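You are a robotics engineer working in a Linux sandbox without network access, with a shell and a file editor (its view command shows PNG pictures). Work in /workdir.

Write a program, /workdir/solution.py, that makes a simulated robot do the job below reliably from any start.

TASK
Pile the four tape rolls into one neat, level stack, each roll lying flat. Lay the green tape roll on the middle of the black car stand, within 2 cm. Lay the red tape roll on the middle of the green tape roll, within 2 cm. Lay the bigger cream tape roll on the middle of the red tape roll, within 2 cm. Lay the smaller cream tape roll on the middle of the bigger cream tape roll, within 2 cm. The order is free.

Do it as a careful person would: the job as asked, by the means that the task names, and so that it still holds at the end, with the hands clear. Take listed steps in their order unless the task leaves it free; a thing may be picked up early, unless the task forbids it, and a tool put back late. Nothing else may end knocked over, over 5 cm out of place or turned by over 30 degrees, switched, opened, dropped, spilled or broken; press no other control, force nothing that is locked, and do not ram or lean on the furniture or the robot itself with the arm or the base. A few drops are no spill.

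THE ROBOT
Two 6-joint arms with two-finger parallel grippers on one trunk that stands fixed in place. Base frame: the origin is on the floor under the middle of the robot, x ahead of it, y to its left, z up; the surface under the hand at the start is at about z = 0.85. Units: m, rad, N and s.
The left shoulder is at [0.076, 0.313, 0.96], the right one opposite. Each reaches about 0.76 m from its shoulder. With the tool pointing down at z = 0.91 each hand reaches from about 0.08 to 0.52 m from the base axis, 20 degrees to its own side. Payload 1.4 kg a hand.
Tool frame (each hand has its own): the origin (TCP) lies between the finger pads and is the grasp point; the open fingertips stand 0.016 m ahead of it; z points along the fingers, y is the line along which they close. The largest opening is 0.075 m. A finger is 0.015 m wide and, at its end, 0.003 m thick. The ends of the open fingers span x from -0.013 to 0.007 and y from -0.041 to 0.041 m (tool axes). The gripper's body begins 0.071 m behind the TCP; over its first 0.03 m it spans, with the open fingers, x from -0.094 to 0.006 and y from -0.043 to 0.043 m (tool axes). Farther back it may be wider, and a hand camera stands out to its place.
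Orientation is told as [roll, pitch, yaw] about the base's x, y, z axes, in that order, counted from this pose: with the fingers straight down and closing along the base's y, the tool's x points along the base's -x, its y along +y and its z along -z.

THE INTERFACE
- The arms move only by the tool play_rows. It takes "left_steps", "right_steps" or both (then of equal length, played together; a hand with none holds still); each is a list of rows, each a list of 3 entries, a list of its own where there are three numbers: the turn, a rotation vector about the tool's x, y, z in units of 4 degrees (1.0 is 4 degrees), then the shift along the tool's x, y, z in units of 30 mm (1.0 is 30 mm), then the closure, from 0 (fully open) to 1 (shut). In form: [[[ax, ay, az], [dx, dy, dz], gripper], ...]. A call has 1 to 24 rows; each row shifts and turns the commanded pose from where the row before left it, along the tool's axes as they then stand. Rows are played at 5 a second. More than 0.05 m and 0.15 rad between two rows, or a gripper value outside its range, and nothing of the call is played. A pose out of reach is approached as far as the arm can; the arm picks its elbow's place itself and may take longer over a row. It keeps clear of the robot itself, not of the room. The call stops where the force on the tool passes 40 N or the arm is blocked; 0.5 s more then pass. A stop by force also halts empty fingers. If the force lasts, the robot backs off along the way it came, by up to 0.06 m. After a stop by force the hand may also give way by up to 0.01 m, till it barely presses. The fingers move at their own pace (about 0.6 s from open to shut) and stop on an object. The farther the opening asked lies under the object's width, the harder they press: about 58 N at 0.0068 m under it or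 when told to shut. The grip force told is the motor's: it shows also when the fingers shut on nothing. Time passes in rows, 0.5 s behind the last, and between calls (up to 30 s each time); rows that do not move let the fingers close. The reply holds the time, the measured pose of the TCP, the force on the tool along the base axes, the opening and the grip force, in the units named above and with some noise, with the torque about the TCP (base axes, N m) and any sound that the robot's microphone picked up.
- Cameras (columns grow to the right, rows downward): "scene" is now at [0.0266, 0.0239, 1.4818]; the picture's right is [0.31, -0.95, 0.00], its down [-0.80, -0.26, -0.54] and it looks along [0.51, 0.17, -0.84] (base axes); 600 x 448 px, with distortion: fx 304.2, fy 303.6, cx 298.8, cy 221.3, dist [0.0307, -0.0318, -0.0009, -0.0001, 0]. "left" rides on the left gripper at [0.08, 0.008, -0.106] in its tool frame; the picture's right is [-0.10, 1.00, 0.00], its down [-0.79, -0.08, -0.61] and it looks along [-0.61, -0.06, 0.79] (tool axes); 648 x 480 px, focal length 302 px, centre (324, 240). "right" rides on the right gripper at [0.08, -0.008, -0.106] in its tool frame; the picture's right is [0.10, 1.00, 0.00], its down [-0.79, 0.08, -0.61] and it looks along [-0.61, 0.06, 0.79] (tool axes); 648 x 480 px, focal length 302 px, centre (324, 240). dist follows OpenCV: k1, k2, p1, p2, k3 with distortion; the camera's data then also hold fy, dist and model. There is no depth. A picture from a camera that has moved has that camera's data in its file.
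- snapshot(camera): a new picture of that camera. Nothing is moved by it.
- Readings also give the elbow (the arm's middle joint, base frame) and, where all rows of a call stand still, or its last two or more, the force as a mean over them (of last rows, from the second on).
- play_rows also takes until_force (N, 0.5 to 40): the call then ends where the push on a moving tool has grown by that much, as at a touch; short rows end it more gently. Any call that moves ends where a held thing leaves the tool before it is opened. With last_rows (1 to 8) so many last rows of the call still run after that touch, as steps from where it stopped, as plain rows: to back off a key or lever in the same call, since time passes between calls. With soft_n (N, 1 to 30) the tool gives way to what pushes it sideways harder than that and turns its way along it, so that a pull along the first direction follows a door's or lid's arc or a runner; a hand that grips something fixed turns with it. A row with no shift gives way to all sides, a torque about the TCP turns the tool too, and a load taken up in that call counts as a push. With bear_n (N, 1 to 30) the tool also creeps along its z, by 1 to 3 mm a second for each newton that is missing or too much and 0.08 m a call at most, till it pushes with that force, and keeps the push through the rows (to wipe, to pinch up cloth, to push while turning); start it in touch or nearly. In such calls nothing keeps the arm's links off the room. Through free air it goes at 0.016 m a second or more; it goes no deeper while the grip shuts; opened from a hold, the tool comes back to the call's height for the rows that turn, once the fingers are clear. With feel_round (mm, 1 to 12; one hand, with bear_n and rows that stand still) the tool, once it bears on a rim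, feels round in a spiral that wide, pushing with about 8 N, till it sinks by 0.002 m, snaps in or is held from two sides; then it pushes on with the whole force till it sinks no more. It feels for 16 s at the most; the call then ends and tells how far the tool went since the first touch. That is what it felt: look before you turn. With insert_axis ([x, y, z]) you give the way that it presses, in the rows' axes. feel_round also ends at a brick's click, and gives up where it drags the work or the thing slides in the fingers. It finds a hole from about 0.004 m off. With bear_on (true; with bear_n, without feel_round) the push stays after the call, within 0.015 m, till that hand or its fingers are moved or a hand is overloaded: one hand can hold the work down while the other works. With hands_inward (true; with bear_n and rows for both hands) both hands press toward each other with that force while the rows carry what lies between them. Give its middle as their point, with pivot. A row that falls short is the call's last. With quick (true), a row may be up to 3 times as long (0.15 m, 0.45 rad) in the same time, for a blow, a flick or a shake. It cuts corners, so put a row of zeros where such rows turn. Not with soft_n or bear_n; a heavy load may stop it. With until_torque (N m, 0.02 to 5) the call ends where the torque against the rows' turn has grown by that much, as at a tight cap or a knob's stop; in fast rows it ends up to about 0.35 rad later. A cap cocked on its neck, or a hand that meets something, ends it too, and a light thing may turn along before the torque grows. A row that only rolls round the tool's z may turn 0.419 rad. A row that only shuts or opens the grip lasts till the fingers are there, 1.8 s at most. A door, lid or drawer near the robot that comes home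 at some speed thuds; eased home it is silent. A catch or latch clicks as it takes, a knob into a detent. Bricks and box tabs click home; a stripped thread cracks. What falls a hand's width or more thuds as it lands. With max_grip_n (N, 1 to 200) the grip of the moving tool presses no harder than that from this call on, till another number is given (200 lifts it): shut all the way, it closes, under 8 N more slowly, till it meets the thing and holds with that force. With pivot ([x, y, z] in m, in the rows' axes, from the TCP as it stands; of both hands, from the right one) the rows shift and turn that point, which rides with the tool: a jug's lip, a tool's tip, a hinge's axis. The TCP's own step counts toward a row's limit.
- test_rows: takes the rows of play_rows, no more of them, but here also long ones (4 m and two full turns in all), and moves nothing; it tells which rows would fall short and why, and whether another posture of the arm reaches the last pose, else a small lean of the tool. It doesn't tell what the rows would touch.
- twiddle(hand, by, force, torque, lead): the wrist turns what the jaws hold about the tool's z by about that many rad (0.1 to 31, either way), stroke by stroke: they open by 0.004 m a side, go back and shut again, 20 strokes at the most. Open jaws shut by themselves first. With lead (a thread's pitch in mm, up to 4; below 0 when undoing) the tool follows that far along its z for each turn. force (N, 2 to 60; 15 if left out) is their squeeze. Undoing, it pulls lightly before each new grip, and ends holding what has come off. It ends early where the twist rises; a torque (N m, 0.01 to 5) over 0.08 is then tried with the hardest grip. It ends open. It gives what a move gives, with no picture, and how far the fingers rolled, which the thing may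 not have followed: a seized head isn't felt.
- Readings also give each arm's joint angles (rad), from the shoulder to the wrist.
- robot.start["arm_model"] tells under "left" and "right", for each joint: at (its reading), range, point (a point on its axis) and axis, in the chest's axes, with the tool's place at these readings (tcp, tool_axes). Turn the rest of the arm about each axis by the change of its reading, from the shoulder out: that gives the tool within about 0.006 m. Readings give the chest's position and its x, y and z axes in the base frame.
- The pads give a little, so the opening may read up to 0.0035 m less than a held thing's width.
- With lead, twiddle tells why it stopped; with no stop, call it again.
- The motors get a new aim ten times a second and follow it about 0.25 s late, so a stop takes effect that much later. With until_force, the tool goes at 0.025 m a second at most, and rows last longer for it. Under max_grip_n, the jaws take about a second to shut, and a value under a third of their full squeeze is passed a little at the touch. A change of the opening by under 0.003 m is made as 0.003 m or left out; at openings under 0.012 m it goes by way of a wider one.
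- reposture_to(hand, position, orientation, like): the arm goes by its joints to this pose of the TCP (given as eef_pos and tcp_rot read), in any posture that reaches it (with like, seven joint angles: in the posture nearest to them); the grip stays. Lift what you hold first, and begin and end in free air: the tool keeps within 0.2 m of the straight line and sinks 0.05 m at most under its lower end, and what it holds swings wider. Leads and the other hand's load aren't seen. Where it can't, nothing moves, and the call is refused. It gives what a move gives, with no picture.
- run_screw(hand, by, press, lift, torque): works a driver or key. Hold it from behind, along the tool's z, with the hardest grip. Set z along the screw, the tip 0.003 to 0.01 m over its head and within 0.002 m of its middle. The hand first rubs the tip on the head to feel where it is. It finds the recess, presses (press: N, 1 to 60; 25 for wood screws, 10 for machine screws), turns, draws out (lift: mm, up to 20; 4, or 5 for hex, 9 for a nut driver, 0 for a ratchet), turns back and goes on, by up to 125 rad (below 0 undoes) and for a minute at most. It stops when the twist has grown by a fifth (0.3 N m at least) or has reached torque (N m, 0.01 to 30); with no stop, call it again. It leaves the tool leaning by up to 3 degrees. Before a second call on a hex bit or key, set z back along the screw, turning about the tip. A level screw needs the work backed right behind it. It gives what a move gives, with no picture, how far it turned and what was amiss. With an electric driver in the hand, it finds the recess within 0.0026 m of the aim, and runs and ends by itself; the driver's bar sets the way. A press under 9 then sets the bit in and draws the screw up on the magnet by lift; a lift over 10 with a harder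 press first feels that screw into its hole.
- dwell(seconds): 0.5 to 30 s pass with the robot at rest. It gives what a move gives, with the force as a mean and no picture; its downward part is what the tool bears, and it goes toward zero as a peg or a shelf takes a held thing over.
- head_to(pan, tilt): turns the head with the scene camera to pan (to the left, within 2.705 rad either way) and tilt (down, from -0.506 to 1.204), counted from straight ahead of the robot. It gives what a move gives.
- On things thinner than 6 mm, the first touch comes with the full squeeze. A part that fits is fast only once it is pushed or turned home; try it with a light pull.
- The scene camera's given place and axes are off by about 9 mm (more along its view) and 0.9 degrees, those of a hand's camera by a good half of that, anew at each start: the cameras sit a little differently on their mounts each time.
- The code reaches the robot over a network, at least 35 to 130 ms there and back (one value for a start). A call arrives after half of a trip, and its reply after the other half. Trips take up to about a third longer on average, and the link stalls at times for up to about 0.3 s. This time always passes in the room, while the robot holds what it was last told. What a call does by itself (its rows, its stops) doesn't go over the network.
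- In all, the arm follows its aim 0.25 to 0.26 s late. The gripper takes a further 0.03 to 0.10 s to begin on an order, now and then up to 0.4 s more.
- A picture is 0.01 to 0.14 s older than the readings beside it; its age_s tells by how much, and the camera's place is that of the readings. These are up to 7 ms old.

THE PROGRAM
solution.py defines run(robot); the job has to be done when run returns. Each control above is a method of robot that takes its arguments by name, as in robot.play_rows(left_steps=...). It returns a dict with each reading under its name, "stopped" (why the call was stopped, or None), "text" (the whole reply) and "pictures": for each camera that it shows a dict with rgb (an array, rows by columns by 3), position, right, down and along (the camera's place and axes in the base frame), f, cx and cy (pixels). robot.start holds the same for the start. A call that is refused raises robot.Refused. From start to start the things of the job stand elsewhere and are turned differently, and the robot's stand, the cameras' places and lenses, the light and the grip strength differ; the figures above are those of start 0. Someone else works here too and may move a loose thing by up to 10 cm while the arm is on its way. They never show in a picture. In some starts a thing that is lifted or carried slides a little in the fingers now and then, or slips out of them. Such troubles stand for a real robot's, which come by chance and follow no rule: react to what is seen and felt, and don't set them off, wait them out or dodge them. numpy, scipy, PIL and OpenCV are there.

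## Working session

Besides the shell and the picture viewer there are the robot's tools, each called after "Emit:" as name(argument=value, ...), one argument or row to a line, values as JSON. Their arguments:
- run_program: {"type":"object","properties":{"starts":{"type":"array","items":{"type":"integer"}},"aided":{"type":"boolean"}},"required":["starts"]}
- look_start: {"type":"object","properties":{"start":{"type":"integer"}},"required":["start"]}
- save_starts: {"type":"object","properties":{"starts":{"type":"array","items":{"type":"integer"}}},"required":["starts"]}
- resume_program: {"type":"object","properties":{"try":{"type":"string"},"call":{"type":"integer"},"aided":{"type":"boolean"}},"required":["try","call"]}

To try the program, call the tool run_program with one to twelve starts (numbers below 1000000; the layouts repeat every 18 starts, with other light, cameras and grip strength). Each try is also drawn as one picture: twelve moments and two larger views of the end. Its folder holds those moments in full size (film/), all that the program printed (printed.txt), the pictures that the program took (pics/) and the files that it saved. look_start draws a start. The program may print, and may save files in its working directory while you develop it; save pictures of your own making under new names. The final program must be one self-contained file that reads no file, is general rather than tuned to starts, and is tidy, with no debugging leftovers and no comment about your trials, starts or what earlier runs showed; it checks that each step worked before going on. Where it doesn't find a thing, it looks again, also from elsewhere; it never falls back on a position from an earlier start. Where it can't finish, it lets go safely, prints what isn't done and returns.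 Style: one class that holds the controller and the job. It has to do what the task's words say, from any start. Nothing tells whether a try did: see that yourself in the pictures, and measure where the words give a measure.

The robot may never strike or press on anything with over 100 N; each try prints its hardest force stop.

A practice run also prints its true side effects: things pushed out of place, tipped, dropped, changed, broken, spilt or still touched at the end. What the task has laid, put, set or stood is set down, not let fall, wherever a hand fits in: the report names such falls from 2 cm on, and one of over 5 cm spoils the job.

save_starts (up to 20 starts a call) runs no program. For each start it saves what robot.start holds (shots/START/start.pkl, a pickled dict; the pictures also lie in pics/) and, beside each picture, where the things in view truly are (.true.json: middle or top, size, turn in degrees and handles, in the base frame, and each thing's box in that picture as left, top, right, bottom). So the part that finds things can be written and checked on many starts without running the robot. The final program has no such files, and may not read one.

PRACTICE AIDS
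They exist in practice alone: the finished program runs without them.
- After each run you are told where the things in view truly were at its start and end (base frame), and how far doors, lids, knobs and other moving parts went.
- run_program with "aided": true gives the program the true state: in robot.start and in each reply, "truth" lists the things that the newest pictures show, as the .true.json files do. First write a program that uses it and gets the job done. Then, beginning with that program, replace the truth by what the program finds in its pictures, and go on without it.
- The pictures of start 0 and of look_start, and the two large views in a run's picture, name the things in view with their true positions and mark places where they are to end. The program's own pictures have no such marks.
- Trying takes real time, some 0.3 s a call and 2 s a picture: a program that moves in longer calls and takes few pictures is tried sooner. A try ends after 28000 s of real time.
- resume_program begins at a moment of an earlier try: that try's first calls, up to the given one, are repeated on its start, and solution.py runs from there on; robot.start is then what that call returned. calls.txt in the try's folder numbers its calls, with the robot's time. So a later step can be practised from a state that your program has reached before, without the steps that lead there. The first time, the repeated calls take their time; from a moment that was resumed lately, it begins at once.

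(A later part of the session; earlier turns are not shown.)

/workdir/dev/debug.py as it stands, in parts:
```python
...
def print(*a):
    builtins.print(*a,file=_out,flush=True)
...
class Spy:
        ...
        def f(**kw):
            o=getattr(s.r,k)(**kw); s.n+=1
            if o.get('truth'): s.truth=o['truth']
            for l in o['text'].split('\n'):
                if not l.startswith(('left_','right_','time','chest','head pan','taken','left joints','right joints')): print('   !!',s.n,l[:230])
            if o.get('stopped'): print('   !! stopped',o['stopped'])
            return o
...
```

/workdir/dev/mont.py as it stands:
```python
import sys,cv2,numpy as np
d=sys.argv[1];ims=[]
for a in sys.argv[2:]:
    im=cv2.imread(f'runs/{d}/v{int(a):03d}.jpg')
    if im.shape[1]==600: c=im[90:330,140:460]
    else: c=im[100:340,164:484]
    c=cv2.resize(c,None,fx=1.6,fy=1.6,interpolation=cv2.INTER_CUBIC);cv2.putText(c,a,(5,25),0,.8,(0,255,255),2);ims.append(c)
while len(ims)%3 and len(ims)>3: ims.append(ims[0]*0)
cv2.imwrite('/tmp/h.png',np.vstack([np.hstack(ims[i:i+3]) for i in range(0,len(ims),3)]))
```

```bash
cd /workdir; ls runs runs/004_start3 | head -120; cat runs/004_start3/out.txt | cut -c1-190 | head -150
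```

```text
runs:
002_start0
003_start0
004_start0
004_start3

runs/004_start3:
calls.txt
film
film.png
log.pkl
out.txt
pics
printed.txt
solution.py
v001.jpg
v002.jpg
v003.jpg
v004.jpg
v005.jpg
v006.jpg
v007.jpg
v008.jpg
v009.jpg
v010.jpg
v011.jpg
v012.jpg
v013.jpg
v014.jpg
v015.jpg
v016.jpg
v017.jpg
v018.jpg
v019.jpg
v020.jpg
v021.jpg
v022.jpg
v023.jpg
v024.jpg
v025.jpg
v026.jpg
v027.jpg
v028.jpg
v029.jpg
v030.jpg
v031.jpg
v032.jpg
v033.jpg
v034.jpg
v035.jpg
v036.jpg
v037.jpg
v038.jpg
v039.jpg
v040.jpg
v041.jpg
v042.jpg
v043.jpg
v044.jpg
v045.jpg
v046.jpg
v047.jpg
v048.jpg
v049.jpg
v050.jpg
v051.jpg
v052.jpg
v053.jpg
v054.jpg
v055.jpg
v056.jpg
v057.jpg
v058.jpg
v059.jpg
v060.jpg
v061.jpg
v062.jpg
v063.jpg
v064.jpg
v065.jpg
v066.jpg
v067.jpg
v068.jpg
 #1 call 6 t=8 scene [('insu', [0.452, 0.253, 0.859], 0), ('car ', [0.37, 0.056, 0.876], 0), ('insu', [0.543, 0.217, 0.859], 0), ('mask', [0.568, 0.026, 0.864], 0), ('lini', [0.625, -0.006, 
    scene 0 car s [0.374 0.064 0.902] 0.91/1.00 | green [0.459 0.26  0.859] 0.82/0.97 | red r [0.549 0.224 0.859] 0.63/0.98 | big c [0.571 0.033 0.864] 0.88/0.96 | small [0.627 0.001 0.856] 
  plan green roll left tilt 12 swing -0
  gap 0.075 -> 0.075 0.0
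 #2 call 9 t=15 left tcp [0.4592 0.2622 0.9482] F [3.1, 0.2, 0.8] gap 0.075
    green roll: [0.4482 0.2536 0.8518] d [-10.5  -6.7  -7.7] sup 0.97 shown 1.00 sc 0.99 lean [-0.3 -1.4  0.1] 
  plan green roll left tilt 12 swing 0
 #3 call 14 t=21 left tcp [0.4467 0.2537 0.8865] F [0.6, 0.6, 1.2] gap 0.075
    green roll: [0.4528 0.2527 0.8568] d [ 4.6 -0.9  5.1] sup 0.97 shown 1.00 sc 0.97 lean [-0.8 -1.6  0.2] 
 #4 call 17 t=23 left tcp [0.4521 0.252  0.8941] F [-4.8, 0.3, -0.5] gap 0.075
    green roll: [0.4531 0.2539 0.8571] d [0.2 1.2 0.3] sup 0.97 shown 1.00 sc 0.97 lean [-0.8 -1.6  0.2] 
 #5 call 20 t=25 left tcp [0.4521 0.2533 0.8677] F [0.1, 0.0, 1.8] gap 0.075
    green roll: [0.4531 0.2552 0.8572] d [0.1 1.3 0. ] sup 0.98 shown 1.00 sc 0.97 lean [-0.9 -1.7  0.2] 
 #6 call 24 t=28 left tcp [0.4507 0.2563 0.8677] F [-2.5, -0.8, 0.2] gap 0.075
    green roll: [0.4528 0.2553 0.8575] d [-0.3  0.   0.3] sup 0.97 shown 1.00 sc 0.97 lean [-0.9 -1.7  0.2] 
  gap 0.0 -> 0.0605 56.0
 #7 call 27 t=32 left tcp [0.4486 0.2562 0.9008] F [0.5, -1.0, -1.5] gap 0.0605
    held [0.4509 0.256  0.8902] in tool [-0.3  0.1 10.9] n [-0.209  0.007 -0.977] tilt 2.6 sup 0.87
  place (None, np.float64(-0.6750673430670564))
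 #8 call 29 t=36 left tcp [0.3618 0.0598 0.9967] F [-2.7, 2.4, -1.6] gap 0.0605
    held [0.3639 0.0583 0.9861] in tool [-0.3  0.1 10.9] n [-0.207  0.004 -0.976] tilt 3.1 sup 0.88
    car stand: [0.3547 0.0893 0.9023] d [-8.6 32.1  0.4] sup 0.74 shown 0.42 sc 0.63 lean [-2.6 -2.1  0.5] mount [-4.4 -0.  -4.6]
 #9 call 31 t=38 left tcp [0.3524 0.0888 0.9934] F [4.8, -2.3, 1.8] gap 0.0605
    held [0.3542 0.0876 0.9828] in tool [-0.2  0.1 10.8] n [-0.205  0.006 -0.976] tilt 3.9 sup 0.96
    car stand: [0.3772 0.0587 0.9018] d [ 22.4 -30.6  -0.5] sup 0.67 shown 0.55 sc 0.84 lean [-2.5 -3.3  0.5] mount [-4.4 -0.  -4.6]
 #10 call 33 t=39 left tcp [0.3757 0.0623 0.9955] F [-5.1, 4.8, -2.3] gap 0.0605
    held [0.3778 0.0609 0.985 ] in tool [-0.2  0.1 10.8] n [-0.203  0.005 -0.976] tilt 4.4 sup 0.88
    car stand: [0.3775 0.0601 0.9017] d [ 0.3  1.5 -0.1] sup 1.00 shown 0.43 sc 0.64 lean [-3.1 -2.7  0.6] mount [-4.4 -0.  -4.6]
 #11 call 37 t=43 left tcp [0.3765 0.062  0.9425] F [4.7, -3.6, 0.5] gap 0.0605
    held [0.3782 0.0609 0.9321] in tool [-0.   0.1 10.6] n [-0.201  0.004 -0.975] tilt 5.1 sup 0.95
    car stand: [0.3768 0.0611 0.9008] d [-0.6  1.  -0.9] sup 0.95 shown 0.42 sc 0.64 lean [-3.1 -2.5  0.6] 
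 #12 call 39 t=44 left tcp [0.3757 0.0623 0.9267] F [2.8, -3.0, 0.4] gap 0.0605
    held [0.3774 0.0612 0.9163] in tool [-0.1  0.1 10.6] n [-0.196  0.005 -0.975] tilt 5.7 sup 0.95
    car stand: [0.3764 0.0609 0.9007] d [-0.5 -0.2 -0.1] sup 0.96 shown 0.45 sc 0.64 lean [-3.2 -2.5  0.6] 
 #13 call 41 t=45 left tcp [0.376  0.0616 0.9236] F [3.3, -3.7, 2.3] gap 0.0605
    held [0.3779 0.0604 0.9132] in tool [-0.2  0.1 10.7] n [-0.19   0.004 -0.975] tilt 6.3 sup 0.95
    car stand: [0.3759 0.0607 0.9007] d [-0.5 -0.2 -0. ] sup 0.92 shown 0.49 sc 0.64 lean [-3.1 -2.3  0.6] 
 #14 call 43 t=46 left tcp [0.3761 0.0617 0.9234] F [4.5, -4.8, 4.2] gap 0.0605
    held [0.378  0.0604 0.9129] in tool [-0.3  0.1 10.7] n [-0.185  0.005 -0.975] tilt 6.9 sup 0.92
    car stand: [0.3757 0.0609 0.901 ] d [-0.2  0.2  0.3] sup 0.92 shown 0.49 sc 0.64 lean [-3.1 -2.2  0.6] 
 #15 call 45 t=47 left tcp [0.3758 0.0614 0.9232] F [4.1, -3.6, 5.2] gap 0.0605
    held [0.3778 0.0601 0.9127] in tool [-0.4  0.1 10.8] n [-0.178  0.003 -0.975] tilt 7.5 sup 0.91
    car stand: [0.3754 0.0609 0.9008] d [-0.2  0.  -0.2] sup 0.92 shown 0.47 sc 0.64 lean [-3.2 -2.1  0.6] 
  gap 0.075 -> 0.0745 0.0
 #16 call 49 t=52 left tcp [0.3742 0.0631 0.9595] F [-1.8, 0.2, -1.3] gap 0.0745
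    green roll: [0.3774 0.0604 0.9115] d [ 0.5  0.3 -0.7] sup 0.98 shown 1.00 sc 1.00 lean [-1.9 -1.2  0.4] mount [-4.6 -0.1 -4.3]
    car stand: [0.3745 0.0613 0.9001] d [-1.   0.4 -0.6] sup 0.86 shown 0.67 sc 0.64 lean [-1.9 -1.1  0.4] 
The green roll lies on the car stand, 3 mm off its middle.
 #17 call 52 t=57 scene [('insu', [0.374, 0.056, 0.911], 0), ('car ', [0.37, 0.056, 0.876], 0), ('insu', [0.543, 0.217, 0.859], 0), ('mask', [0.568, 0.026, 0.864], 0), ('lini', [0.625, -0.00
    scene 1 car s [0.359 0.073 0.902] 0.98/0.94 | green [0.362 0.072 0.911] 0.93/0.98 | red r [0.534 0.233 0.859] 0.66/0.97 | big c [0.556 0.043 0.864] 0.93/0.96 | small [0.613 0.01  0.856] 
  plan red roll left tilt 12 swing 0
  gap 0.075 -> 0.0745 0.1
 #18 call 55 t=63 left tcp [0.535  0.236  0.9556] F [1.3, -0.2, 2.8] gap 0.0745
    red roll: [0.5408 0.2178 0.8569] d [  6.5 -15.4  -2.6] sup 0.96 shown 1.00 sc 0.69 lean [-1.1 -0.8  0.2] mount [-4.5 -0.2 -4.4]
  plan red roll left tilt 12 swing 0
 #19 call 60 t=69 left tcp [0.5389 0.2175 0.8909] F [-6.5, 1.1, -2.1] gap 0.0745
    red roll: [0.5442 0.2178 0.8581] d [3.4 0.  1.2] sup 0.98 shown 1.00 sc 0.69 lean [-1.1 -1.2  0.2] 
 #20 call 63 t=71 left tcp [0.5425 0.2174 0.8938] F [1.8, -0.6, 2.0] gap 0.0745
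    red roll: [0.5439 0.2186 0.8576] d [-0.3  0.8 -0.5] sup 0.99 shown 1.00 sc 0.69 lean [-1.  -1.3  0.2] 
 #21 call 67 t=74 left tcp [0.5428 0.2183 0.8685] F [-3.7, 1.3, -0.9] gap 0.0745
    red roll: [0.5444 0.2195 0.8582] d [0.5 1.  0.6] sup 1.00 shown 1.00 sc 0.69 lean [-0.9 -1.4  0.2] 
  gap 0.0 -> 0.0608 56.3
 #22 call 70 t=78 left tcp [0.5409 0.2201 0.908 ] F [-12.2, 1.3, -3.0] gap 0.0608
    held [0.5421 0.2199 0.8978] in tool [ 0.9  0.  10.2] n [-0.208  0.003 -0.976] tilt 3.3 sup 0.87
  place (None, np.float64(-0.6450875142389244))
 #23 call 72 t=81 left tcp [0.3627 0.0748 1.009 ] F [-0.8, 1.7, -2.3] gap 0.0608
    held [0.3635 0.0742 0.9989] in tool [ 1.   0.  10.1] n [-0.202  0.003 -0.975] tilt 4.8 sup 0.88
    green roll: [0.3764 0.0589 0.9098] d [ 13.9 -13.5  -1.6] sup 1.00 shown 0.50 sc 0.99 lean [-1.4 -1.7  0.3] mount [-4.5 -0.1 -4.5]
 #24 call 77 t=86 left tcp [0.3761 0.0583 0.9596] F [1.5, 0.5, 0.9] gap 0.0608
    held [0.377  0.0576 0.9496] in tool [ 1. -0. 10.] n [-0.193  0.006 -0.975] tilt 5.8 sup 0.91
    green roll: [0.3772 0.0596 0.9113] d [0.8 0.7 1.5] sup 0.95 shown 0.35 sc 0.99 lean [-1.5 -1.7  0.3] 
 #25 call 80 t=88 left tcp [0.3767 0.0599 0.948 ] F [-0.4, -0.3, 1.2] gap 0.0608
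    held [0.3777 0.0593 0.938 ] in tool [ 0.8  0.  10.1] n [-0.183  0.005 -0.975] tilt 6.7 sup 0.90
    green roll: [0.3777 0.061  0.9112] d [ 0.5  1.4 -0.1] sup 0.94 shown 0.27 sc 0.99 lean [-1.5 -1.7  0.3] 
 #26 call 83 t=90 left tcp [0.378  0.0615 0.9465] F [-1.4, -0.3, 0.3] gap 0.0608
    held [0.3793 0.0607 0.9362] in tool [ 0.5 -0.  10.4] n [-0.171  0.007 -0.975] tilt 7.6 sup 0.89
    green roll: [0.3784 0.0612 0.9106] d [ 0.7  0.2 -0.6] sup 0.90 shown 0.27 sc 0.99 lean [-1.5 -1.8  0.3] 
 #27 call 85 t=91 left tcp [0.3789 0.0617 0.9413] F [-0.8, -0.9, 1.8] gap 0.0608
    held [0.3803 0.0607 0.9309] in tool [ 0.3 -0.1 10.6] n [-0.158  0.01  -0.976] tilt 8.5 sup 0.87
    green roll: [0.3782 0.0611 0.9113] d [-0.1 -0.2  0.7] sup 0.79 shown 0.24 sc 0.99 lean [-1.4 -2.   0.3] 
  gap 0.075 -> 0.0748 0.1
 #28 call 88 t=95 left tcp [0.3781 0.0629 0.9838] F [-6.0, 4.5, -3.2] gap 0.0748
    red roll: [0.3791 0.0621 0.9303] d [-0.1  1.4 -0.7] sup 0.99 shown 1.00 sc 0.97 lean [-1.7 -1.3  0.3] mount [-4.5 -0.1 -4.4]
    green roll: [0.3775 0.062  0.9115] d [-0.7  1.   0.2] sup 1.00 shown 0.12 sc 0.99 lean [-1.6 -1.3  0.3] 
The red roll lies on the green roll, 2 mm off its middle.
 #29 call 91 t=100 scene [('insu', [0.374, 0.056, 0.911], 0), ('car ', [0.37, 0.056, 0.876], 0), ('insu', [0.375, 0.057, 0.93], 0), ('mask', [0.568, 0.026, 0.864], 0), ('lini', [0.625, -0.00
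    scene 2 car s [0.364 0.058 0.902] 0.93/0.93 | green [0.368 0.057 0.911] 0.00/0.00 | red r [0.368 0.057 0.93 ] 0.86/0.97 | big c [0.35  0.053 0.954] 0.85/0.65 | small [ 0.617 -0.005  0.85
  plan big cream roll left tilt 12 swing 0
  gap 0.068 -> 0.0678 0.0
 #30 call 94 t=107 left tcp [0.3495 0.0565 1.0368] F [-2.3, 3.4, -3.2] gap 0.0678
Looking again: the big cream roll is not where it was.
 #31 call 96 t=111 scene [('insu', [0.374, 0.056, 0.911], 0), ('car ', [0.37, 0.056, 0.876], 0), ('insu', [0.375, 0.057, 0.93], 0), ('mask', [0.568, 0.026, 0.864], 0), ('lini', [0.625, -0.00
    scene 2 car s [0.363 0.058 0.902] 0.93/0.93 | green [0.368 0.057 0.911] 0.00/0.00 | red r [0.368 0.057 0.93 ] 0.86/0.98 | big c [0.35  0.053 0.954] 0.85/0.63 | small [ 0.617 -0.005  0.85
  plan big cream roll left tilt 12 swing -0
  gap 0.068 -> 0.0678 0.1
 #32 call 99 t=118 left tcp [0.3493 0.057  1.0369] F [-4.9, 3.2, -3.5] gap 0.0678
Looking again: the big cream roll is not where it was.
 #33 call 101 t=122 scene [('insu', [0.374, 0.056, 0.911], 0), ('car ', [0.37, 0.056, 0.876], 0), ('insu', [0.375, 0.057, 0.93], 0), ('mask', [0.568, 0.026, 0.864], 0), ('lini', [0.625, -0.0
    scene 2 car s [0.363 0.058 0.902] 0.93/0.93 | green [0.368 0.057 0.911] 0.00/0.00 | red r [0.368 0.057 0.93 ] 0.87/0.97 | big c [0.35  0.053 0.954] 0.86/0.66 | small [ 0.617 -0.005  0.85
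  plan big cream roll left tilt 12 swing -0
  gap 0.068 -> 0.0678 0.0
 #34 call 104 t=130 left tcp [0.3496 0.0556 1.0362] F [-5.4, 4.2, -4.7] gap 0.0678
Looking again: the big cream roll is not where it was.
 #35 call 106 t=134 scene [('insu', [0.374, 0.056, 0.911], 0), ('car ', [0.37, 0.056, 0.876], 0), ('insu', [0.375, 0.057, 0.93], 0), ('mask', [0.568, 0.026, 0.864], 0), ('lini', [0.625, -0.0
    scene 2 car s [0.363 0.058 0.902] 0.94/0.93 | green [0.368 0.057 0.911] 0.00/0.00 | red r [0.368 0.057 0.93 ] 0.86/0.97 | big c [0.35  0.053 0.954] 0.82/0.64 | small [ 0.617 -0.005  0.85
  plan big cream roll left tilt 12 swing -0
  gap 0.068 -> 0.0678 0.0
 #36 call 109 t=142 left tcp [0.3495 0.0573 1.0363] F [-5.1, 4.7, -4.6] gap 0.0678
Looking again: the big cream roll is not where it was.
 #37 call 111 t=145 scene [('insu', [0.374, 0.056, 0.911], 0), ('car ', [0.37, 0.056, 0.876], 0), ('insu', [0.375, 0.057, 0.93], 0), ('mask', [0.568, 0.026, 0.864], 0), ('lini', [0.625, -0.0
    scene 2 car s [0.363 0.058 0.902] 0.93/0.94 | green [0.368 0.057 0.911] 0.00/0.00 | red r [0.368 0.057 0.93 ] 0.86/0.97 | big c [0.35  0.053 0.954] 0.85/0.65 | small [ 0.617 -0.005  0.85
  plan big cream roll left tilt 12 swing 0
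  gap 0.068 -> 0.0678 0.1
 #38 call 114 t=153 left tcp [0.3497 0.0561 1.0375] F [-3.5, 4.7, -2.1] gap 0.0678
Looking again: the big cream roll is not where it was.
 #39 call 116 t=157 scene [('insu', [0.374, 0.056, 0.911], 0), ('car ', [0.37, 0.056, 0.876], 0), ('insu', [0.375, 0.057, 0.93], 0), ('mask', [0.568, 0.026, 0.864], 0), ('lini', [0.625, -0.0
    scene 2 car s [0.364 0.058 0.902] 0.93/0.94 | green [0.368 0.057 0.911] 0.00/0.00 | red r [0.368 0.057 0.93 ] 0.86/0.97 | big c [0.35  0.053 0.954] 0.84/0.66 | small [ 0.617 -0.005  0.85
  plan big cream roll left tilt 12 swing 0
  gap 0.068 -> 0.0678 0.1
 #40 call 119 t=164 left tcp [0.3496 0.056  1.0369] F [-3.7, 3.2, -3.0] gap 0.0678
Looking again: the big cream roll is not where it was.
 #41 call 121 t=168 scene [('insu', [0.374, 0.056, 0.911], 0), ('car ', [0.37, 0.056, 0.876], 0), ('insu', [0.375, 0.057, 0.93], 0), ('mask', [0.568, 0.026, 0.864], 0), ('lini', [0.625, -0.0
    scene 2 car s [0.363 0.058 0.902] 0.93/0.93 | green [0.368 0.057 0.911] 0.00/0.00 | red r [0.368 0.057 0.93 ] 0.87/0.98 | big c [0.35  0.053 0.954] 0.83/0.64 | small [ 0.617 -0.005  0.85
  plan big cream roll left tilt 12 swing 0
  gap 0.068 -> 0.0678 0.1
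 #42 call 124 t=176 left tcp [0.3494 0.0555 1.0371] F [-4.8, 3.4, -2.7] gap 0.0678
Looking again: the big cream roll is not where it was.
 #43 call 126 t=180 scene [('insu', [0.374, 0.056, 0.911], 0), ('car ', [0.37, 0.056, 0.876], 0), ('insu', [0.375, 0.057, 0.93], 0), ('mask', [0.568, 0.026, 0.864], 0), ('lini', [0.625, -0.0
    scene 2 car s [0.363 0.058 0.902] 0.94/0.93 | green [0.368 0.057 0.911] 0.00/0.00 | red r [0.368 0.057 0.93 ] 0.86/0.98 | big c [0.35  0.053 0.954] 0.86/0.67 | small [ 0.617 -0.005  0.85
  plan big cream roll left tilt 12 swing 0
  gap 0.068 -> 0.0678 0.1
 #44 call 129 t=187 left tcp [0.3497 0.0556 1.0375] F [-3.3, 4.2, -3.4] gap 0.0678
Looking again: the big cream roll is not where it was.
 #45 call 131 t=191 scene [('insu', [0.374, 0.056, 0.911], 0), ('car ', [0.37, 0.056, 0.876], 0), ('insu', [0.375, 0.057, 0.93], 0), ('mask', [0.568, 0.026, 0.864], 0), ('lini', [0.625, -0.0
    scene 2 car s [0.363 0.058 0.902] 0.93/0.93 | green [0.368 0.057 0.911] 0.00/0.00 | red r [0.368 0.057 0.93 ] 0.86/0.97 | big c [0.35  0.053 0.954] 0.84/0.65 | small [ 0.617 -0.005  0.85
  plan big cream roll left tilt 12 swing 0
  gap 0.068 -> 0.0678 0.2
 #46 call 134 t=198 left tcp [0.3485 0.0568 1.0365] F [-3.5, 3.4, -3.4] gap 0.0678
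Looking again: the big cream roll is not where it was.
 #47 call 136 t=202 scene [('insu', [0.374, 0.056, 0.911], 0), ('car ', [0.37, 0.056, 0.876], 0), ('insu', [0.375, 0.057, 0.93], 0), ('mask', [0.568, 0.026, 0.864], 0), ('lini', [0.625, -0.0
    scene 2 car s [0.364 0.058 0.902] 0.94/0.93 | green [0.368 0.057 0.911] 0.00/0.00 | red r [0.368 0.057 0.93 ] 0.86/0.96 | big c [0.35  0.053 0.954] 0.83/0.63 | small [ 0.617 -0.005  0.85
  plan big cream roll left tilt 12 swing 0
  gap 0.068 -> 0.0678 0.0
 #48 call 139 t=209 left tcp [0.3493 0.0565 1.0358] F [-4.0, 3.8, -3.1] gap 0.0678
Looking again: the big cream roll is not where it was.
 #49 call 141 t=213 scene [('insu', [0.374, 0.056, 0.911], 0), ('car ', [0.37, 0.056, 0.876], 0), ('insu', [0.375, 0.057, 0.93], 0), ('mask', [0.568, 0.026, 0.864], 0), ('lini', [0.625, -0.0
    scene 2 car s [0.363 0.058 0.902] 0.93/0.93 | green [0.368 0.057 0.911] 0.00/0.00 | red r [0.368 0.057 0.93 ] 0.86/0.97 | big c [0.35  0.053 0.954] 0.86/0.63 | small [ 0.617 -0.005  0.85
  plan big cream roll left tilt 12 swing -0
  gap 0.068 -> 0.0678 0.0
 #50 call 144 t=221 left tcp [0.3495 0.055  1.0358] F [-4.3, 4.2, -3.6] gap 0.0678
```

```bash
cd /workdir; grep -n "" runs/004_start0/out.txt | cut -c1-170 | sed -n 62,135p; python3 dev/mont.py 004_start0 30 31 32 33 35 37
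```

```text
62:    green roll: [ 0.4736 -0.006   0.9115] d [-1.5  5.9  0.1] sup 0.98 shown 0.96 sc 1.00 lean [-1.5  1.   0.5] mount [ 4.3  3.2 -3.2]
63: #22 call 74 t=88 left tcp [ 0.4723 -0.0049  0.9719] F [-2.1, 1.6, -1.9] gap 0.0598
64:    held [ 0.4746 -0.0066  0.9584] in tool [ 2.8  0.  13.5] n [-0.412 -0.005 -0.909] tilt 3.2 sup 0.90
65:    green roll: [ 0.4757 -0.0047  0.9123] d [2.2 1.2 0.7] sup 0.97 shown 0.61 sc 1.00 lean [-1.6  0.9  0.5] 
66: #23 call 78 t=91 left tcp [ 0.4749 -0.0033  0.9555] F [-2.6, 1.1, -2.3] gap 0.0598
67:    held [ 0.4775 -0.0052  0.9418] in tool [ 2.6  0.  13.9] n [-0.412 -0.007 -0.909] tilt 3.6 sup 0.87
68:    green roll: [ 0.4757 -0.0053  0.912 ] d [-0.1 -0.6 -0.3] sup 0.87 shown 0.34 sc 1.00 lean [-1.5  0.7  0.5] 
69: #24 call 80 t=92 left tcp [ 0.4744 -0.0033  0.9514] F [11.3, -7.4, 4.2] gap 0.0598
70:    held [ 0.4772 -0.0055  0.9375] in tool [ 2.3  0.  14.2] n [-0.412 -0.009 -0.908] tilt 4.1 sup 0.87
71:    green roll: [ 0.4755 -0.0055  0.9124] d [-0.2 -0.2  0.4] sup 0.94 shown 0.30 sc 1.00 lean [-1.5  0.5  0.5] 
72: #25 call 84 t=95 left tcp [ 0.4734 -0.0034  0.9554] F [3.3, -2.6, 1.5] gap 0.0598
73:    held [ 0.4768 -0.0061  0.9411] in tool [ 1.8 -0.  14.9] n [-0.408 -0.014 -0.91 ] tilt 4.2 sup 0.84
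74:    green roll: [ 0.4757 -0.0055  0.9118] d [ 0.2 -0.  -0.6] sup 0.85 shown 0.31 sc 1.00 lean [-1.5  0.4  0.5] 
75: #26 call 86 t=97 left tcp [ 0.4746 -0.0032  0.9447] F [3.1, -2.5, 0.9] gap 0.0598
76:    held [ 0.4786 -0.0065  0.93  ] in tool [ 1.3 -0.1 15.6] n [-0.404 -0.016 -0.911] tilt 4.3 sup 0.87
77:    green roll: [ 0.4757 -0.0048  0.9126] d [0.  0.7 0.8] sup 0.97 shown 0.19 sc 1.00 lean [-1.6  0.3  0.5] 
78:  gap 0.075 -> 0.0748 0.1
79: #27 call 89 t=100 left tcp [ 0.4736 -0.0031  0.9914] F [-9.8, 7.7, -4.5] gap 0.0748
80:    red roll: [ 0.4762 -0.0053  0.9308] d [-1.8  1.3  0.9] sup 0.99 shown 1.00 sc 0.99 lean [-1.7  0.3  0.6] mount [ 4.2  3.2 -3.1]
81:    green roll: [ 0.476  -0.0056  0.9113] d [ 0.2 -0.9 -1.3] sup 0.96 shown 0.14 sc 1.00 lean [-1.7  0.4  0.6] 
82:The red roll lies on the green roll, 0 mm off its middle.
83: #28 call 92 t=106 scene [('insu', [0.473, -0.005, 0.911], 0), ('car ', [0.474, -0.004, 0.876], 0), ('insu', [0.474, -0.005, 0.93], 0), ('mask', [0.599, 0.036, 0.864],
84:    scene 2 car s [ 0.476 -0.009  0.902] 0.92/0.88 | green [ 0.475 -0.011  0.911] 0.00/0.00 | red r [ 0.475 -0.011  0.93 ] 0.79/0.98 | big c [0.599 0.031 0.864] 0.88/0
85:  plan big cream roll left tilt 37 swing -12
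86:  gap 0.068 -> 0.0678 0.0
87: #29 call 95 t=114 left tcp [0.5895 0.0392 0.952 ] F [-1.3, 0.3, -0.2] gap 0.0678
88:    big cream roll: [0.6015 0.0344 0.8637] d [ 2.   2.9 -0.3] sup 0.98 shown 1.00 sc 0.96 lean [-2.   1.1  0.8] mount [ 4.2  3.2 -3.1]
89:  plan big cream roll left tilt 37 swing 0
90: #30 call 99 t=118 left tcp [0.5975 0.0364 0.9056] F [-6.7, 3.0, -3.8] gap 0.0678
91:    big cream roll: [0.6024 0.0343 0.8641] d [ 1.  -0.1  0.5] sup 0.95 shown 1.00 sc 0.96 lean [-1.8  0.6  0.7] 
92: #31 call 103 t=123 left tcp [0.598  0.0363 0.871 ] F [-6.3, 3.2, -0.4] gap 0.0678
93:    big cream roll: [0.6023 0.0345 0.8643] d [-0.2  0.2  0.1] sup 0.92 shown 1.00 sc 0.96 lean [-1.8  0.6  0.7] 
94:  gap 0.0 -> 0.0368 58.7
95: #32 call 106 t=126 left tcp [0.5969 0.0373 0.9027] F [-2.8, 1.3, -1.9] gap 0.0368
96:    held [0.6079 0.0311 0.8942] in tool [-5.1 -0.7 14.3] n [-0.581  0.008 -0.815] tilt nan sup 0.68
97:  place (None, np.float64(-0.6433744924801412))
98: #33 call 108 t=131 left tcp [ 0.4677 -0.004   1.0305] F [7.5, -4.2, 3.3] gap 0.0368
99:    held [ 0.4806 -0.0142  1.0205] in tool [-7.9 -0.7 17.5] n [-0.573  0.008 -0.821] tilt nan sup 0.75
100:    red roll: [ 0.4757 -0.0065  0.9317] d [0.7 4.7 1.2] sup 0.98 shown 1.00 sc 0.98 lean [-1.7  0.6  0.6] mount [ 4.3  3.3 -3.3]
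101: #34 call 113 t=136 left tcp [0.4632 0.0039 0.9859] F [-4.6, 3.8, -4.0] gap 0.0368
102:    held [ 0.4758 -0.0061  0.9758] in tool [-7.7 -0.6 17.3] n [-0.576  0.003 -0.819] tilt nan sup 0.75
103:    red roll: [ 0.4774 -0.0051  0.9313] d [ 1.6  1.4 -0.4] sup 0.91 shown 0.84 sc 0.98 lean [-1.6  0.3  0.6] 
104: #35 call 117 t=139 left tcp [0.4648 0.0059 0.9686] F [-0.6, 0.0, -2.2] gap 0.0368
105:    held [ 0.4781 -0.0046  0.9582] in tool [-8.2 -0.6 18. ] n [-0.576 -0.    -0.82 ] tilt nan sup 0.75
106:    red roll: [ 0.4775 -0.0063  0.9308] d [ 0.1 -1.2 -0.5] sup 0.84 shown 0.46 sc 0.98 lean [-1.6  0.1  0.5] 
107: #36 call 121 t=142 left tcp [0.4642 0.0045 0.9689] F [2.2, -2.1, 0.6] gap 0.0368
108:    held [ 0.4781 -0.0067  0.9584] in tool [-8.8 -0.7 18.7] n [-0.576 -0.007 -0.82 ] tilt nan sup 0.77
109:    red roll: [ 0.4772 -0.0064  0.9308] d [-0.3 -0.1 -0. ] sup 0.85 shown 0.53 sc 0.98 lean [-1.6 -0.1  0.5] 
110: #37 call 123 t=144 left tcp [0.4638 0.0051 0.9645] F [-0.4, -0.7, -0.7] gap 0.0368
111:    held [ 0.4788 -0.007   0.9537] in tool [-9.8 -0.8 19.8] n [-0.575 -0.011 -0.82 ] tilt nan sup 0.78
112:    red roll: [ 0.4776 -0.006   0.9309] d [0.3 0.4 0.1] sup 0.97 shown 0.35 sc 0.98 lean [-1.7 -0.3  0.6] 
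113:  gap 0.068 -> 0.068 0.1
114: #38 call 126 t=147 left tcp [0.4634 0.0042 1.0189] F [-9.9, 6.5, -4.9] gap 0.068
115:    big cream roll: [0.4661 0.002  0.9534] d [-11.9   8.8   0.1] sup 0.98 shown 1.00 sc 1.13 lean [-1.8  0.3  0.7] mount [ 4.3  3.3 -3.3]
116:    red roll: [ 0.4773 -0.0072  0.93  ] d [-0.3 -1.2 -0.9] sup 0.92 shown 0.30 sc 0.98 lean [-1.7  0.1  0.6] 
117:Looking again: the big cream roll lies 15 mm off its place.
118: #39 call 129 t=153 scene [('insu', [0.473, -0.005, 0.911], 0), ('car ', [0.474, -0.004, 0.876], 0), ('insu', [0.474, -0.005, 0.93], 0), ('mask', [0.463, 0.004, 0.954
119:    scene 0 car s [ 0.476 -0.007  0.902] 0.88/0.87 | big c [0.494 0.    0.916] 1.02/0.97 | small [ 0.62  -0.098  0.856] 0.56/0.75
120: #40 call 132 t=156 scene [('insu', [0.473, -0.005, 0.911], 0), ('car ', [0.474, -0.004, 0.876], 0), ('insu', [0.474, -0.005, 0.93], 0), ('mask', [0.463, 0.004, 0.954
121:    scene 0 car s [ 0.471 -0.01   0.902] 0.85/0.68 | big c [ 0.488 -0.004  0.916] 1.00/0.99 | small [ 0.614 -0.099  0.856] 0.62/0.87
122: #41 call 135 t=160 scene [('insu', [0.473, -0.005, 0.911], 0), ('car ', [0.474, -0.004, 0.876], 0), ('insu', [0.474, -0.005, 0.93], 0), ('mask', [0.463, 0.004, 0.954
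123:    scene 0 car s [ 0.482 -0.006  0.902] 0.91/0.85 | red r [ 0.495 -0.008  0.912] 0.48/0.56 | big c [0.5   0.003 0.916] 0.96/0.92 | small [ 0.627 -0.097  0.856] 0.63/
124: #42 call 137 t=164 left tcp [0.4198 0.3417 1.0705] F [-3.7, 0.7, -2.9] gap 0.068
125: #43 call 139 t=166 left tcp [0.441  0.1223 1.0714] F [-4.7, 2.9, -3.5] gap 0.068
126: #44 call 141 t=168 left tcp [0.2843 0.1159 1.0705] F [2.4, -0.3, 1.9] gap 0.068
127: #45 call 144 t=174 right tcp [ 0.419  -0.3411  1.0723] F [0.5, -0.5, -0.1] gap 0.075
128: #46 call 146 t=177 right tcp [ 0.439  -0.1217  1.0715] F [-4.6, -2.0, -3.4] gap 0.075
129: #47 call 148 t=179 right tcp [ 0.2817 -0.1179  1.0704] F [4.9, 1.0, 3.7] gap 0.075
130:Looking again: the green roll is not to be seen.
131: #48 call 152 t=185 scene [('insu', [0.473, -0.005, 0.911], 0), ('car ', [0.474, -0.004, 0.876], 0), ('insu', [0.474, -0.005, 0.93], 0), ('mask', [0.463, 0.004, 0.954
132:    scene 0 car s [ 0.476 -0.007  0.902] 0.86/0.87 | big c [ 0.493 -0.     0.916] 1.01/0.95 | small [ 0.62  -0.098  0.856] 0.52/0.83
133: #49 call 155 t=189 scene [('insu', [0.473, -0.005, 0.911], 0), ('car ', [0.474, -0.004, 0.876], 0), ('insu', [0.474, -0.005, 0.93], 0), ('mask', [0.463, 0.004, 0.954
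134:    scene 0 car s [ 0.47  -0.011  0.902] 0.85/0.70 | big c [ 0.488 -0.004  0.916] 1.02/0.96 | small [ 0.614 -0.1    0.856] 0.66/0.93
135: #50 call 158 t=192 scene [('insu', [0.473, -0.005, 0.911], 0), ('car ', [0.474, -0.004, 0.876], 0), ('insu', [0.474, -0.005, 0.93], 0), ('mask', [0.463, 0.004, 0.954
```

View /tmp/h.png

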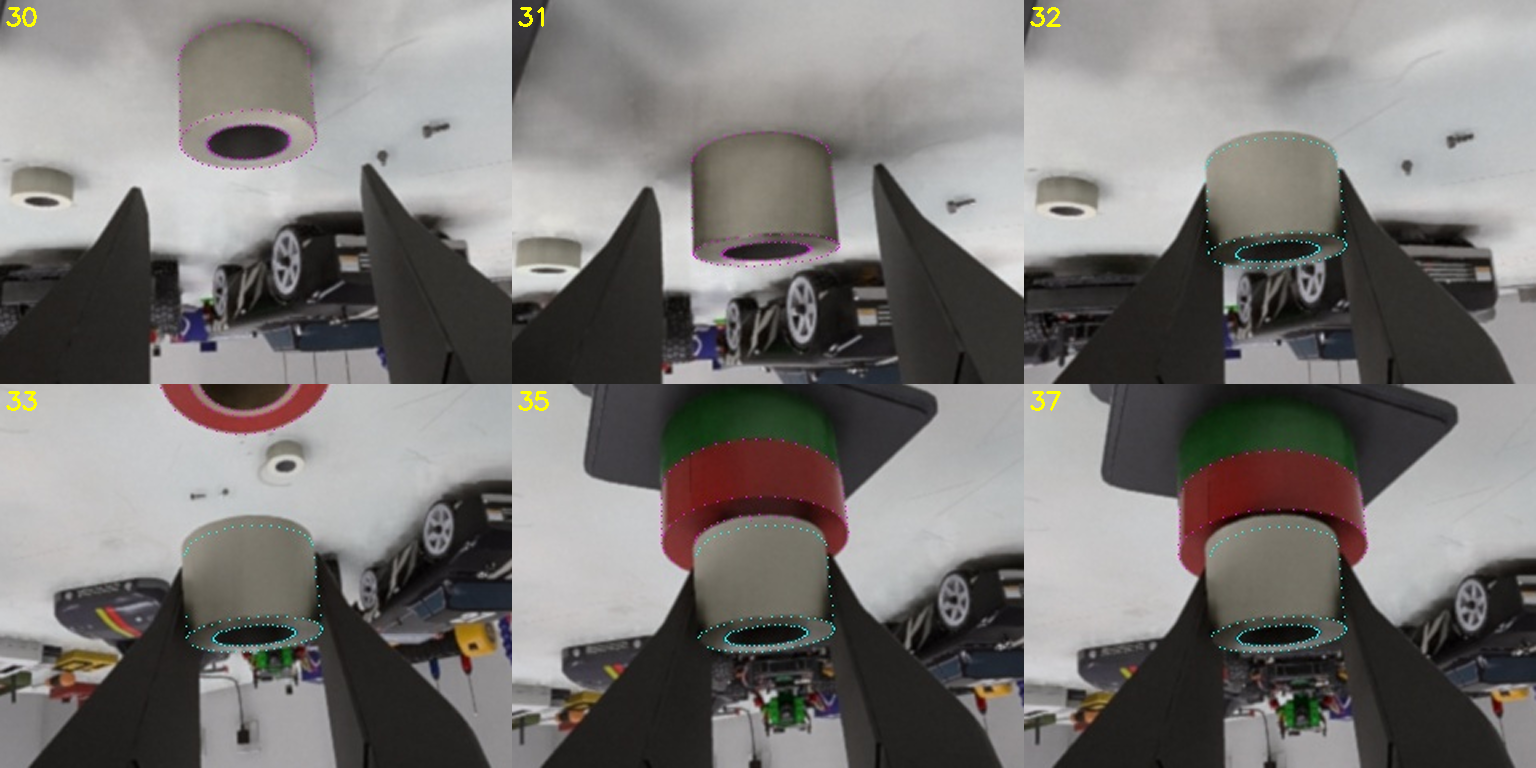

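```bash
cd /workdir; ls runs/004_start0/pics | sed -n 55,80p; python3 - <<'E'
import cv2,glob,numpy as np
fs=sorted(glob.glob('runs/004_start0/pics/*.png'))
print(len(fs),fs[:5])
E
```

```text
099_left.json
099_left.png
101_left.json
101_left.png
105_left.json
105_left.png
109_scene.json
109_scene.png
113_left.json
113_left.png
117_left.json
117_left.png
122_left.json
122_left.png
125_left.json
125_left.png
128_left.json
128_left.png
133_left.json
133_left.png
138_left.json
138_left.png
142_left.json
142_left.png
144_left.json
144_left.png
212 ['runs/004_start0/pics/000_left.png', 'runs/004_start0/pics/000_right.png', 'runs/004_start0/pics/000_scene.png', 'runs/004_start0/pics/007_scene.png', 'runs/004_start0/pics/011_left.png']
```

```bash
cd /workdir; cat > dev/raw.py <<'E'
# raw.py RUN x0 y0 x1 y1 zoom k...  -> /tmp/h.png : raw crops of the k-th looks
import cv2,glob,numpy as np,sys
d=sys.argv[1];x0,y0,x1,y1=map(int,sys.argv[2:6]);z=float(sys.argv[6])
fs=[f for f in sorted(glob.glob(f'runs/{d}/pics/*.png'),key=lambda f:int(f.split('/')[-1].split('_')[0])) if not f.split('/')[-1].startswith('000')]
ims=[]
for k in sys.argv[7:]:
    im=cv2.imread(fs[int(k)-1])[y0:y1,x0:x1].astype(np.float32)
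    im=np.clip(im*220/np.percentile(im,97),0,255).astype(np.uint8)
    im=cv2.resize(im,None,fx=z,fy=z,interpolation=cv2.INTER_CUBIC);cv2.putText(im,k,(5,25),0,.8,(0,255,255),2);ims.append(im)
while len(ims)%3 and len(ims)>3: ims.append(ims[0]*0)
cv2.imwrite('/tmp/h.png',np.vstack([np.hstack(ims[i:i+3]) for i in range(0,len(ims),3)]))
E
python3 dev/raw.py 004_start0 260 165 390 280 4 31 32 33
```

```text
(no output)
```

View /tmp/h.png

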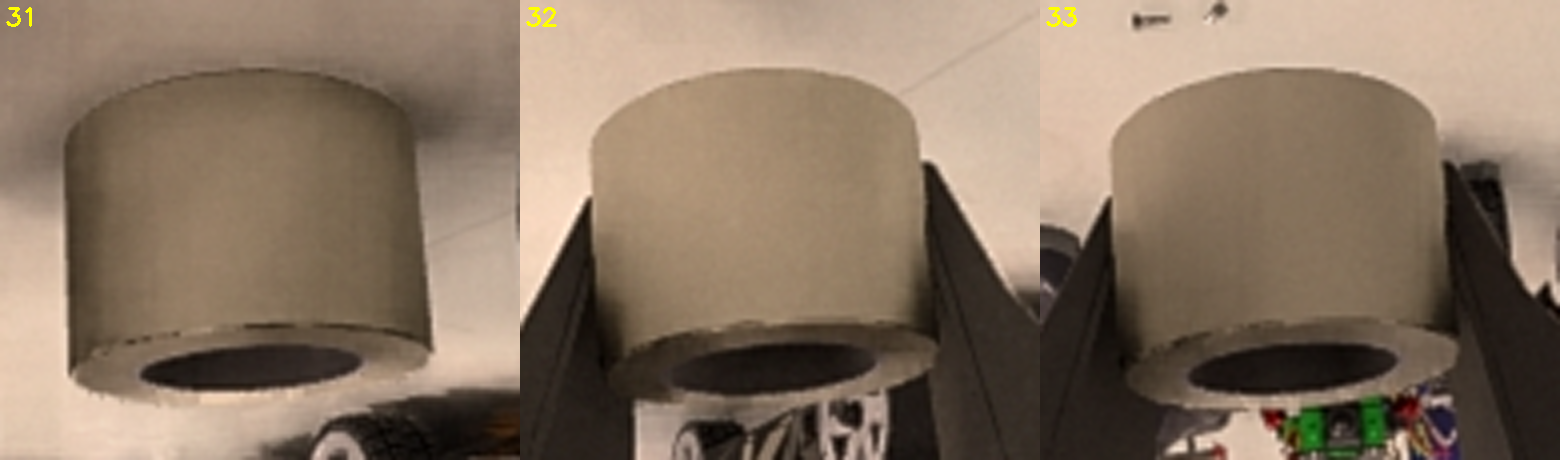

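```bash
cd /workdir; python3 dev/mont.py 004_start3 8 9 10 1 17 29; cat dev/t3.py; python3 - <<'E'
import json,glob
for s in (0,5,11):
    f=glob.glob(f'shots/{s}/pics/*scene.true.json')[0]
    t=json.load(open(f)); t=t['things'] if isinstance(t,dict) else t
    print(s,[(x['name'],x.get('size')) for x in t])
E
```

```text
import sys,pickle,json,time,types
exec(open('dev/core.py').read())
exec('def truth'+open('dev/t1.py').read().split('def truth')[1].split('def mkT')[0])
np.set_printoptions(precision=3,suppress=True,linewidth=160)
for s in range(18):
    d=pickle.load(open(f'shots/{s}/start.pkl','rb'));t=TapeStacker(types.SimpleNamespace(start=d));tr=truth(s)
    t0=time.time();v=t.make_view(d['pictures']['scene']);seen=t.read_scene(v)
    line=f'{s:2d} '+' | '.join(f"{t.things[n]['score']:.2f}/{t.things[n]['support']:.2f} {np.linalg.norm(t.things[n]['at']-tr[n])*1e3:3.0f}" if n in seen else '      -      ' for n in [STAND]+ORDER)+' %.1fs '%(time.time()-t0)
    yaw=[x['yaw'] for x in json.load(open(f'shots/{s}/pics/000_scene.true.json'))['things']+json.load(open(f'shots/{s}/pics/000_right.true.json'))['things'] if x['name']=='car stand'][0]
    t.things={n:dict(name=n,at=tr[n],pose=turn(UP*np.radians(yaw))) for n in tr}
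    t.bare_spots=grid(np.arange(0.33, 0.58, 0.03), around(0.36, 0.03), [BENCH_Z]);t0=time.time()
    for n in ORDER:
        for leg in range(3):
            side,ax=t.plan_pick(n,SIDES);tilt=np.arccos(-ax[2,2]);c=t.pose_costs(side,n,t.things[n]['at'][None],np.array([tilt]))[0][0,0]
            t.held=dict(name=n,side=side,pose=ax.T);spot,hd=t.plan_place(side,n);t.held=None
            goal=t.seat(n,t.support_of(n)) if spot is None else spot
            c2=t.pose_costs(side,n,goal[None],np.array([tilt]))[0][0,0]
            line+=f" {side[0]}{np.degrees(tilt):.0f}({c:.1f},{c2:.1f}){'' if spot is None else '>'}"
            t.things[n]['at']=goal
            if spot is None:break
    print(line,'%.1fs'%(time.time()-t0))
0 [('insulating tape', [0.062, 0.062, 0.019]), ('car stand', [0.124, 0.096, 0.052]), ('insulating tape', [0.062, 0.062, 0.019]), ('masking tape roll', [0.042, 0.04, 0.028]), ('lining tape roll', [0.028, 0.027, 0.013]), ('front left wheel', None), ('suspension arm', None), ('servo lead', None), ('suspension arm', None), ('spare wheel', [0.061, 0.061, 0.026]), ('steering knuckle', None), ('front right wheel', None), ('used cable tie', [0.031, 0.005, 0.004]), ('spare wheel', [0.061, 0.061, 0.026]), ('spare shock absorber', [0.014, 0.054, 0.014])]
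5 [('insulating tape', [0.062, 0.062, 0.019]), ('car stand', [0.124, 0.096, 0.052]), ('insulating tape', [0.062, 0.062, 0.019]), ('masking tape roll', [0.042, 0.04, 0.028]), ('lining tape roll', [0.028, 0.027, 0.013]), ('used cable tie', [0.031, 0.005, 0.004]), ('spare wheel', [0.061, 0.061, 0.026]), ('spare shock absorber', [0.014, 0.054, 0.014]), ('used cable tie', [0.031, 0.005, 0.004]), ('spare wheel', [0.061, 0.061, 0.026]), ('spare shock absorber', [0.014, 0.054, 0.014]), ('spare wheel', [0.061, 0.061, 0.026])]
11 [('insulating tape', [0.062, 0.062, 0.019]), ('car stand', [0.124, 0.096, 0.052]), ('insulating tape', [0.062, 0.062, 0.019]), ('masking tape roll', [0.042, 0.04, 0.028]), ('lining tape roll', [0.028, 0.027, 0.013]), ('used cable tie', [0.031, 0.005, 0.004]), ('spare shock absorber', [0.014, 0.054, 0.014]), ('used cable tie', [0.031, 0.005, 0.004]), ('spare shock absorber', [0.014, 0.054, 0.014])]
```

View /tmp/h.png

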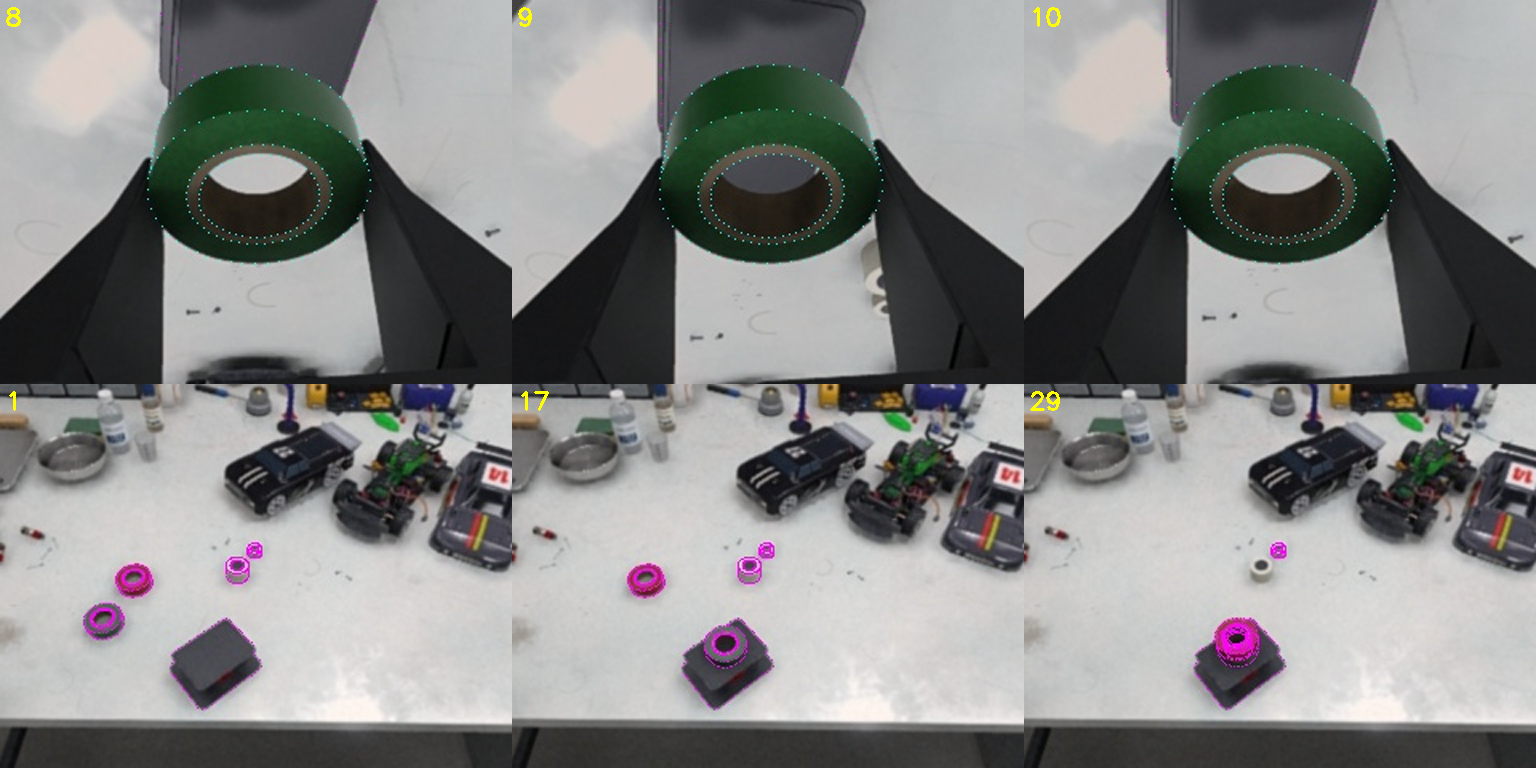

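```bash
cd /workdir; python3 -c "
import cv2,numpy as np
cv2.imwrite('/tmp/h.png',np.hstack([cv2.imread(f'runs/004_start3/v{k:03d}.jpg') for k in (8,9)]))"
```

```text
(no output)
```

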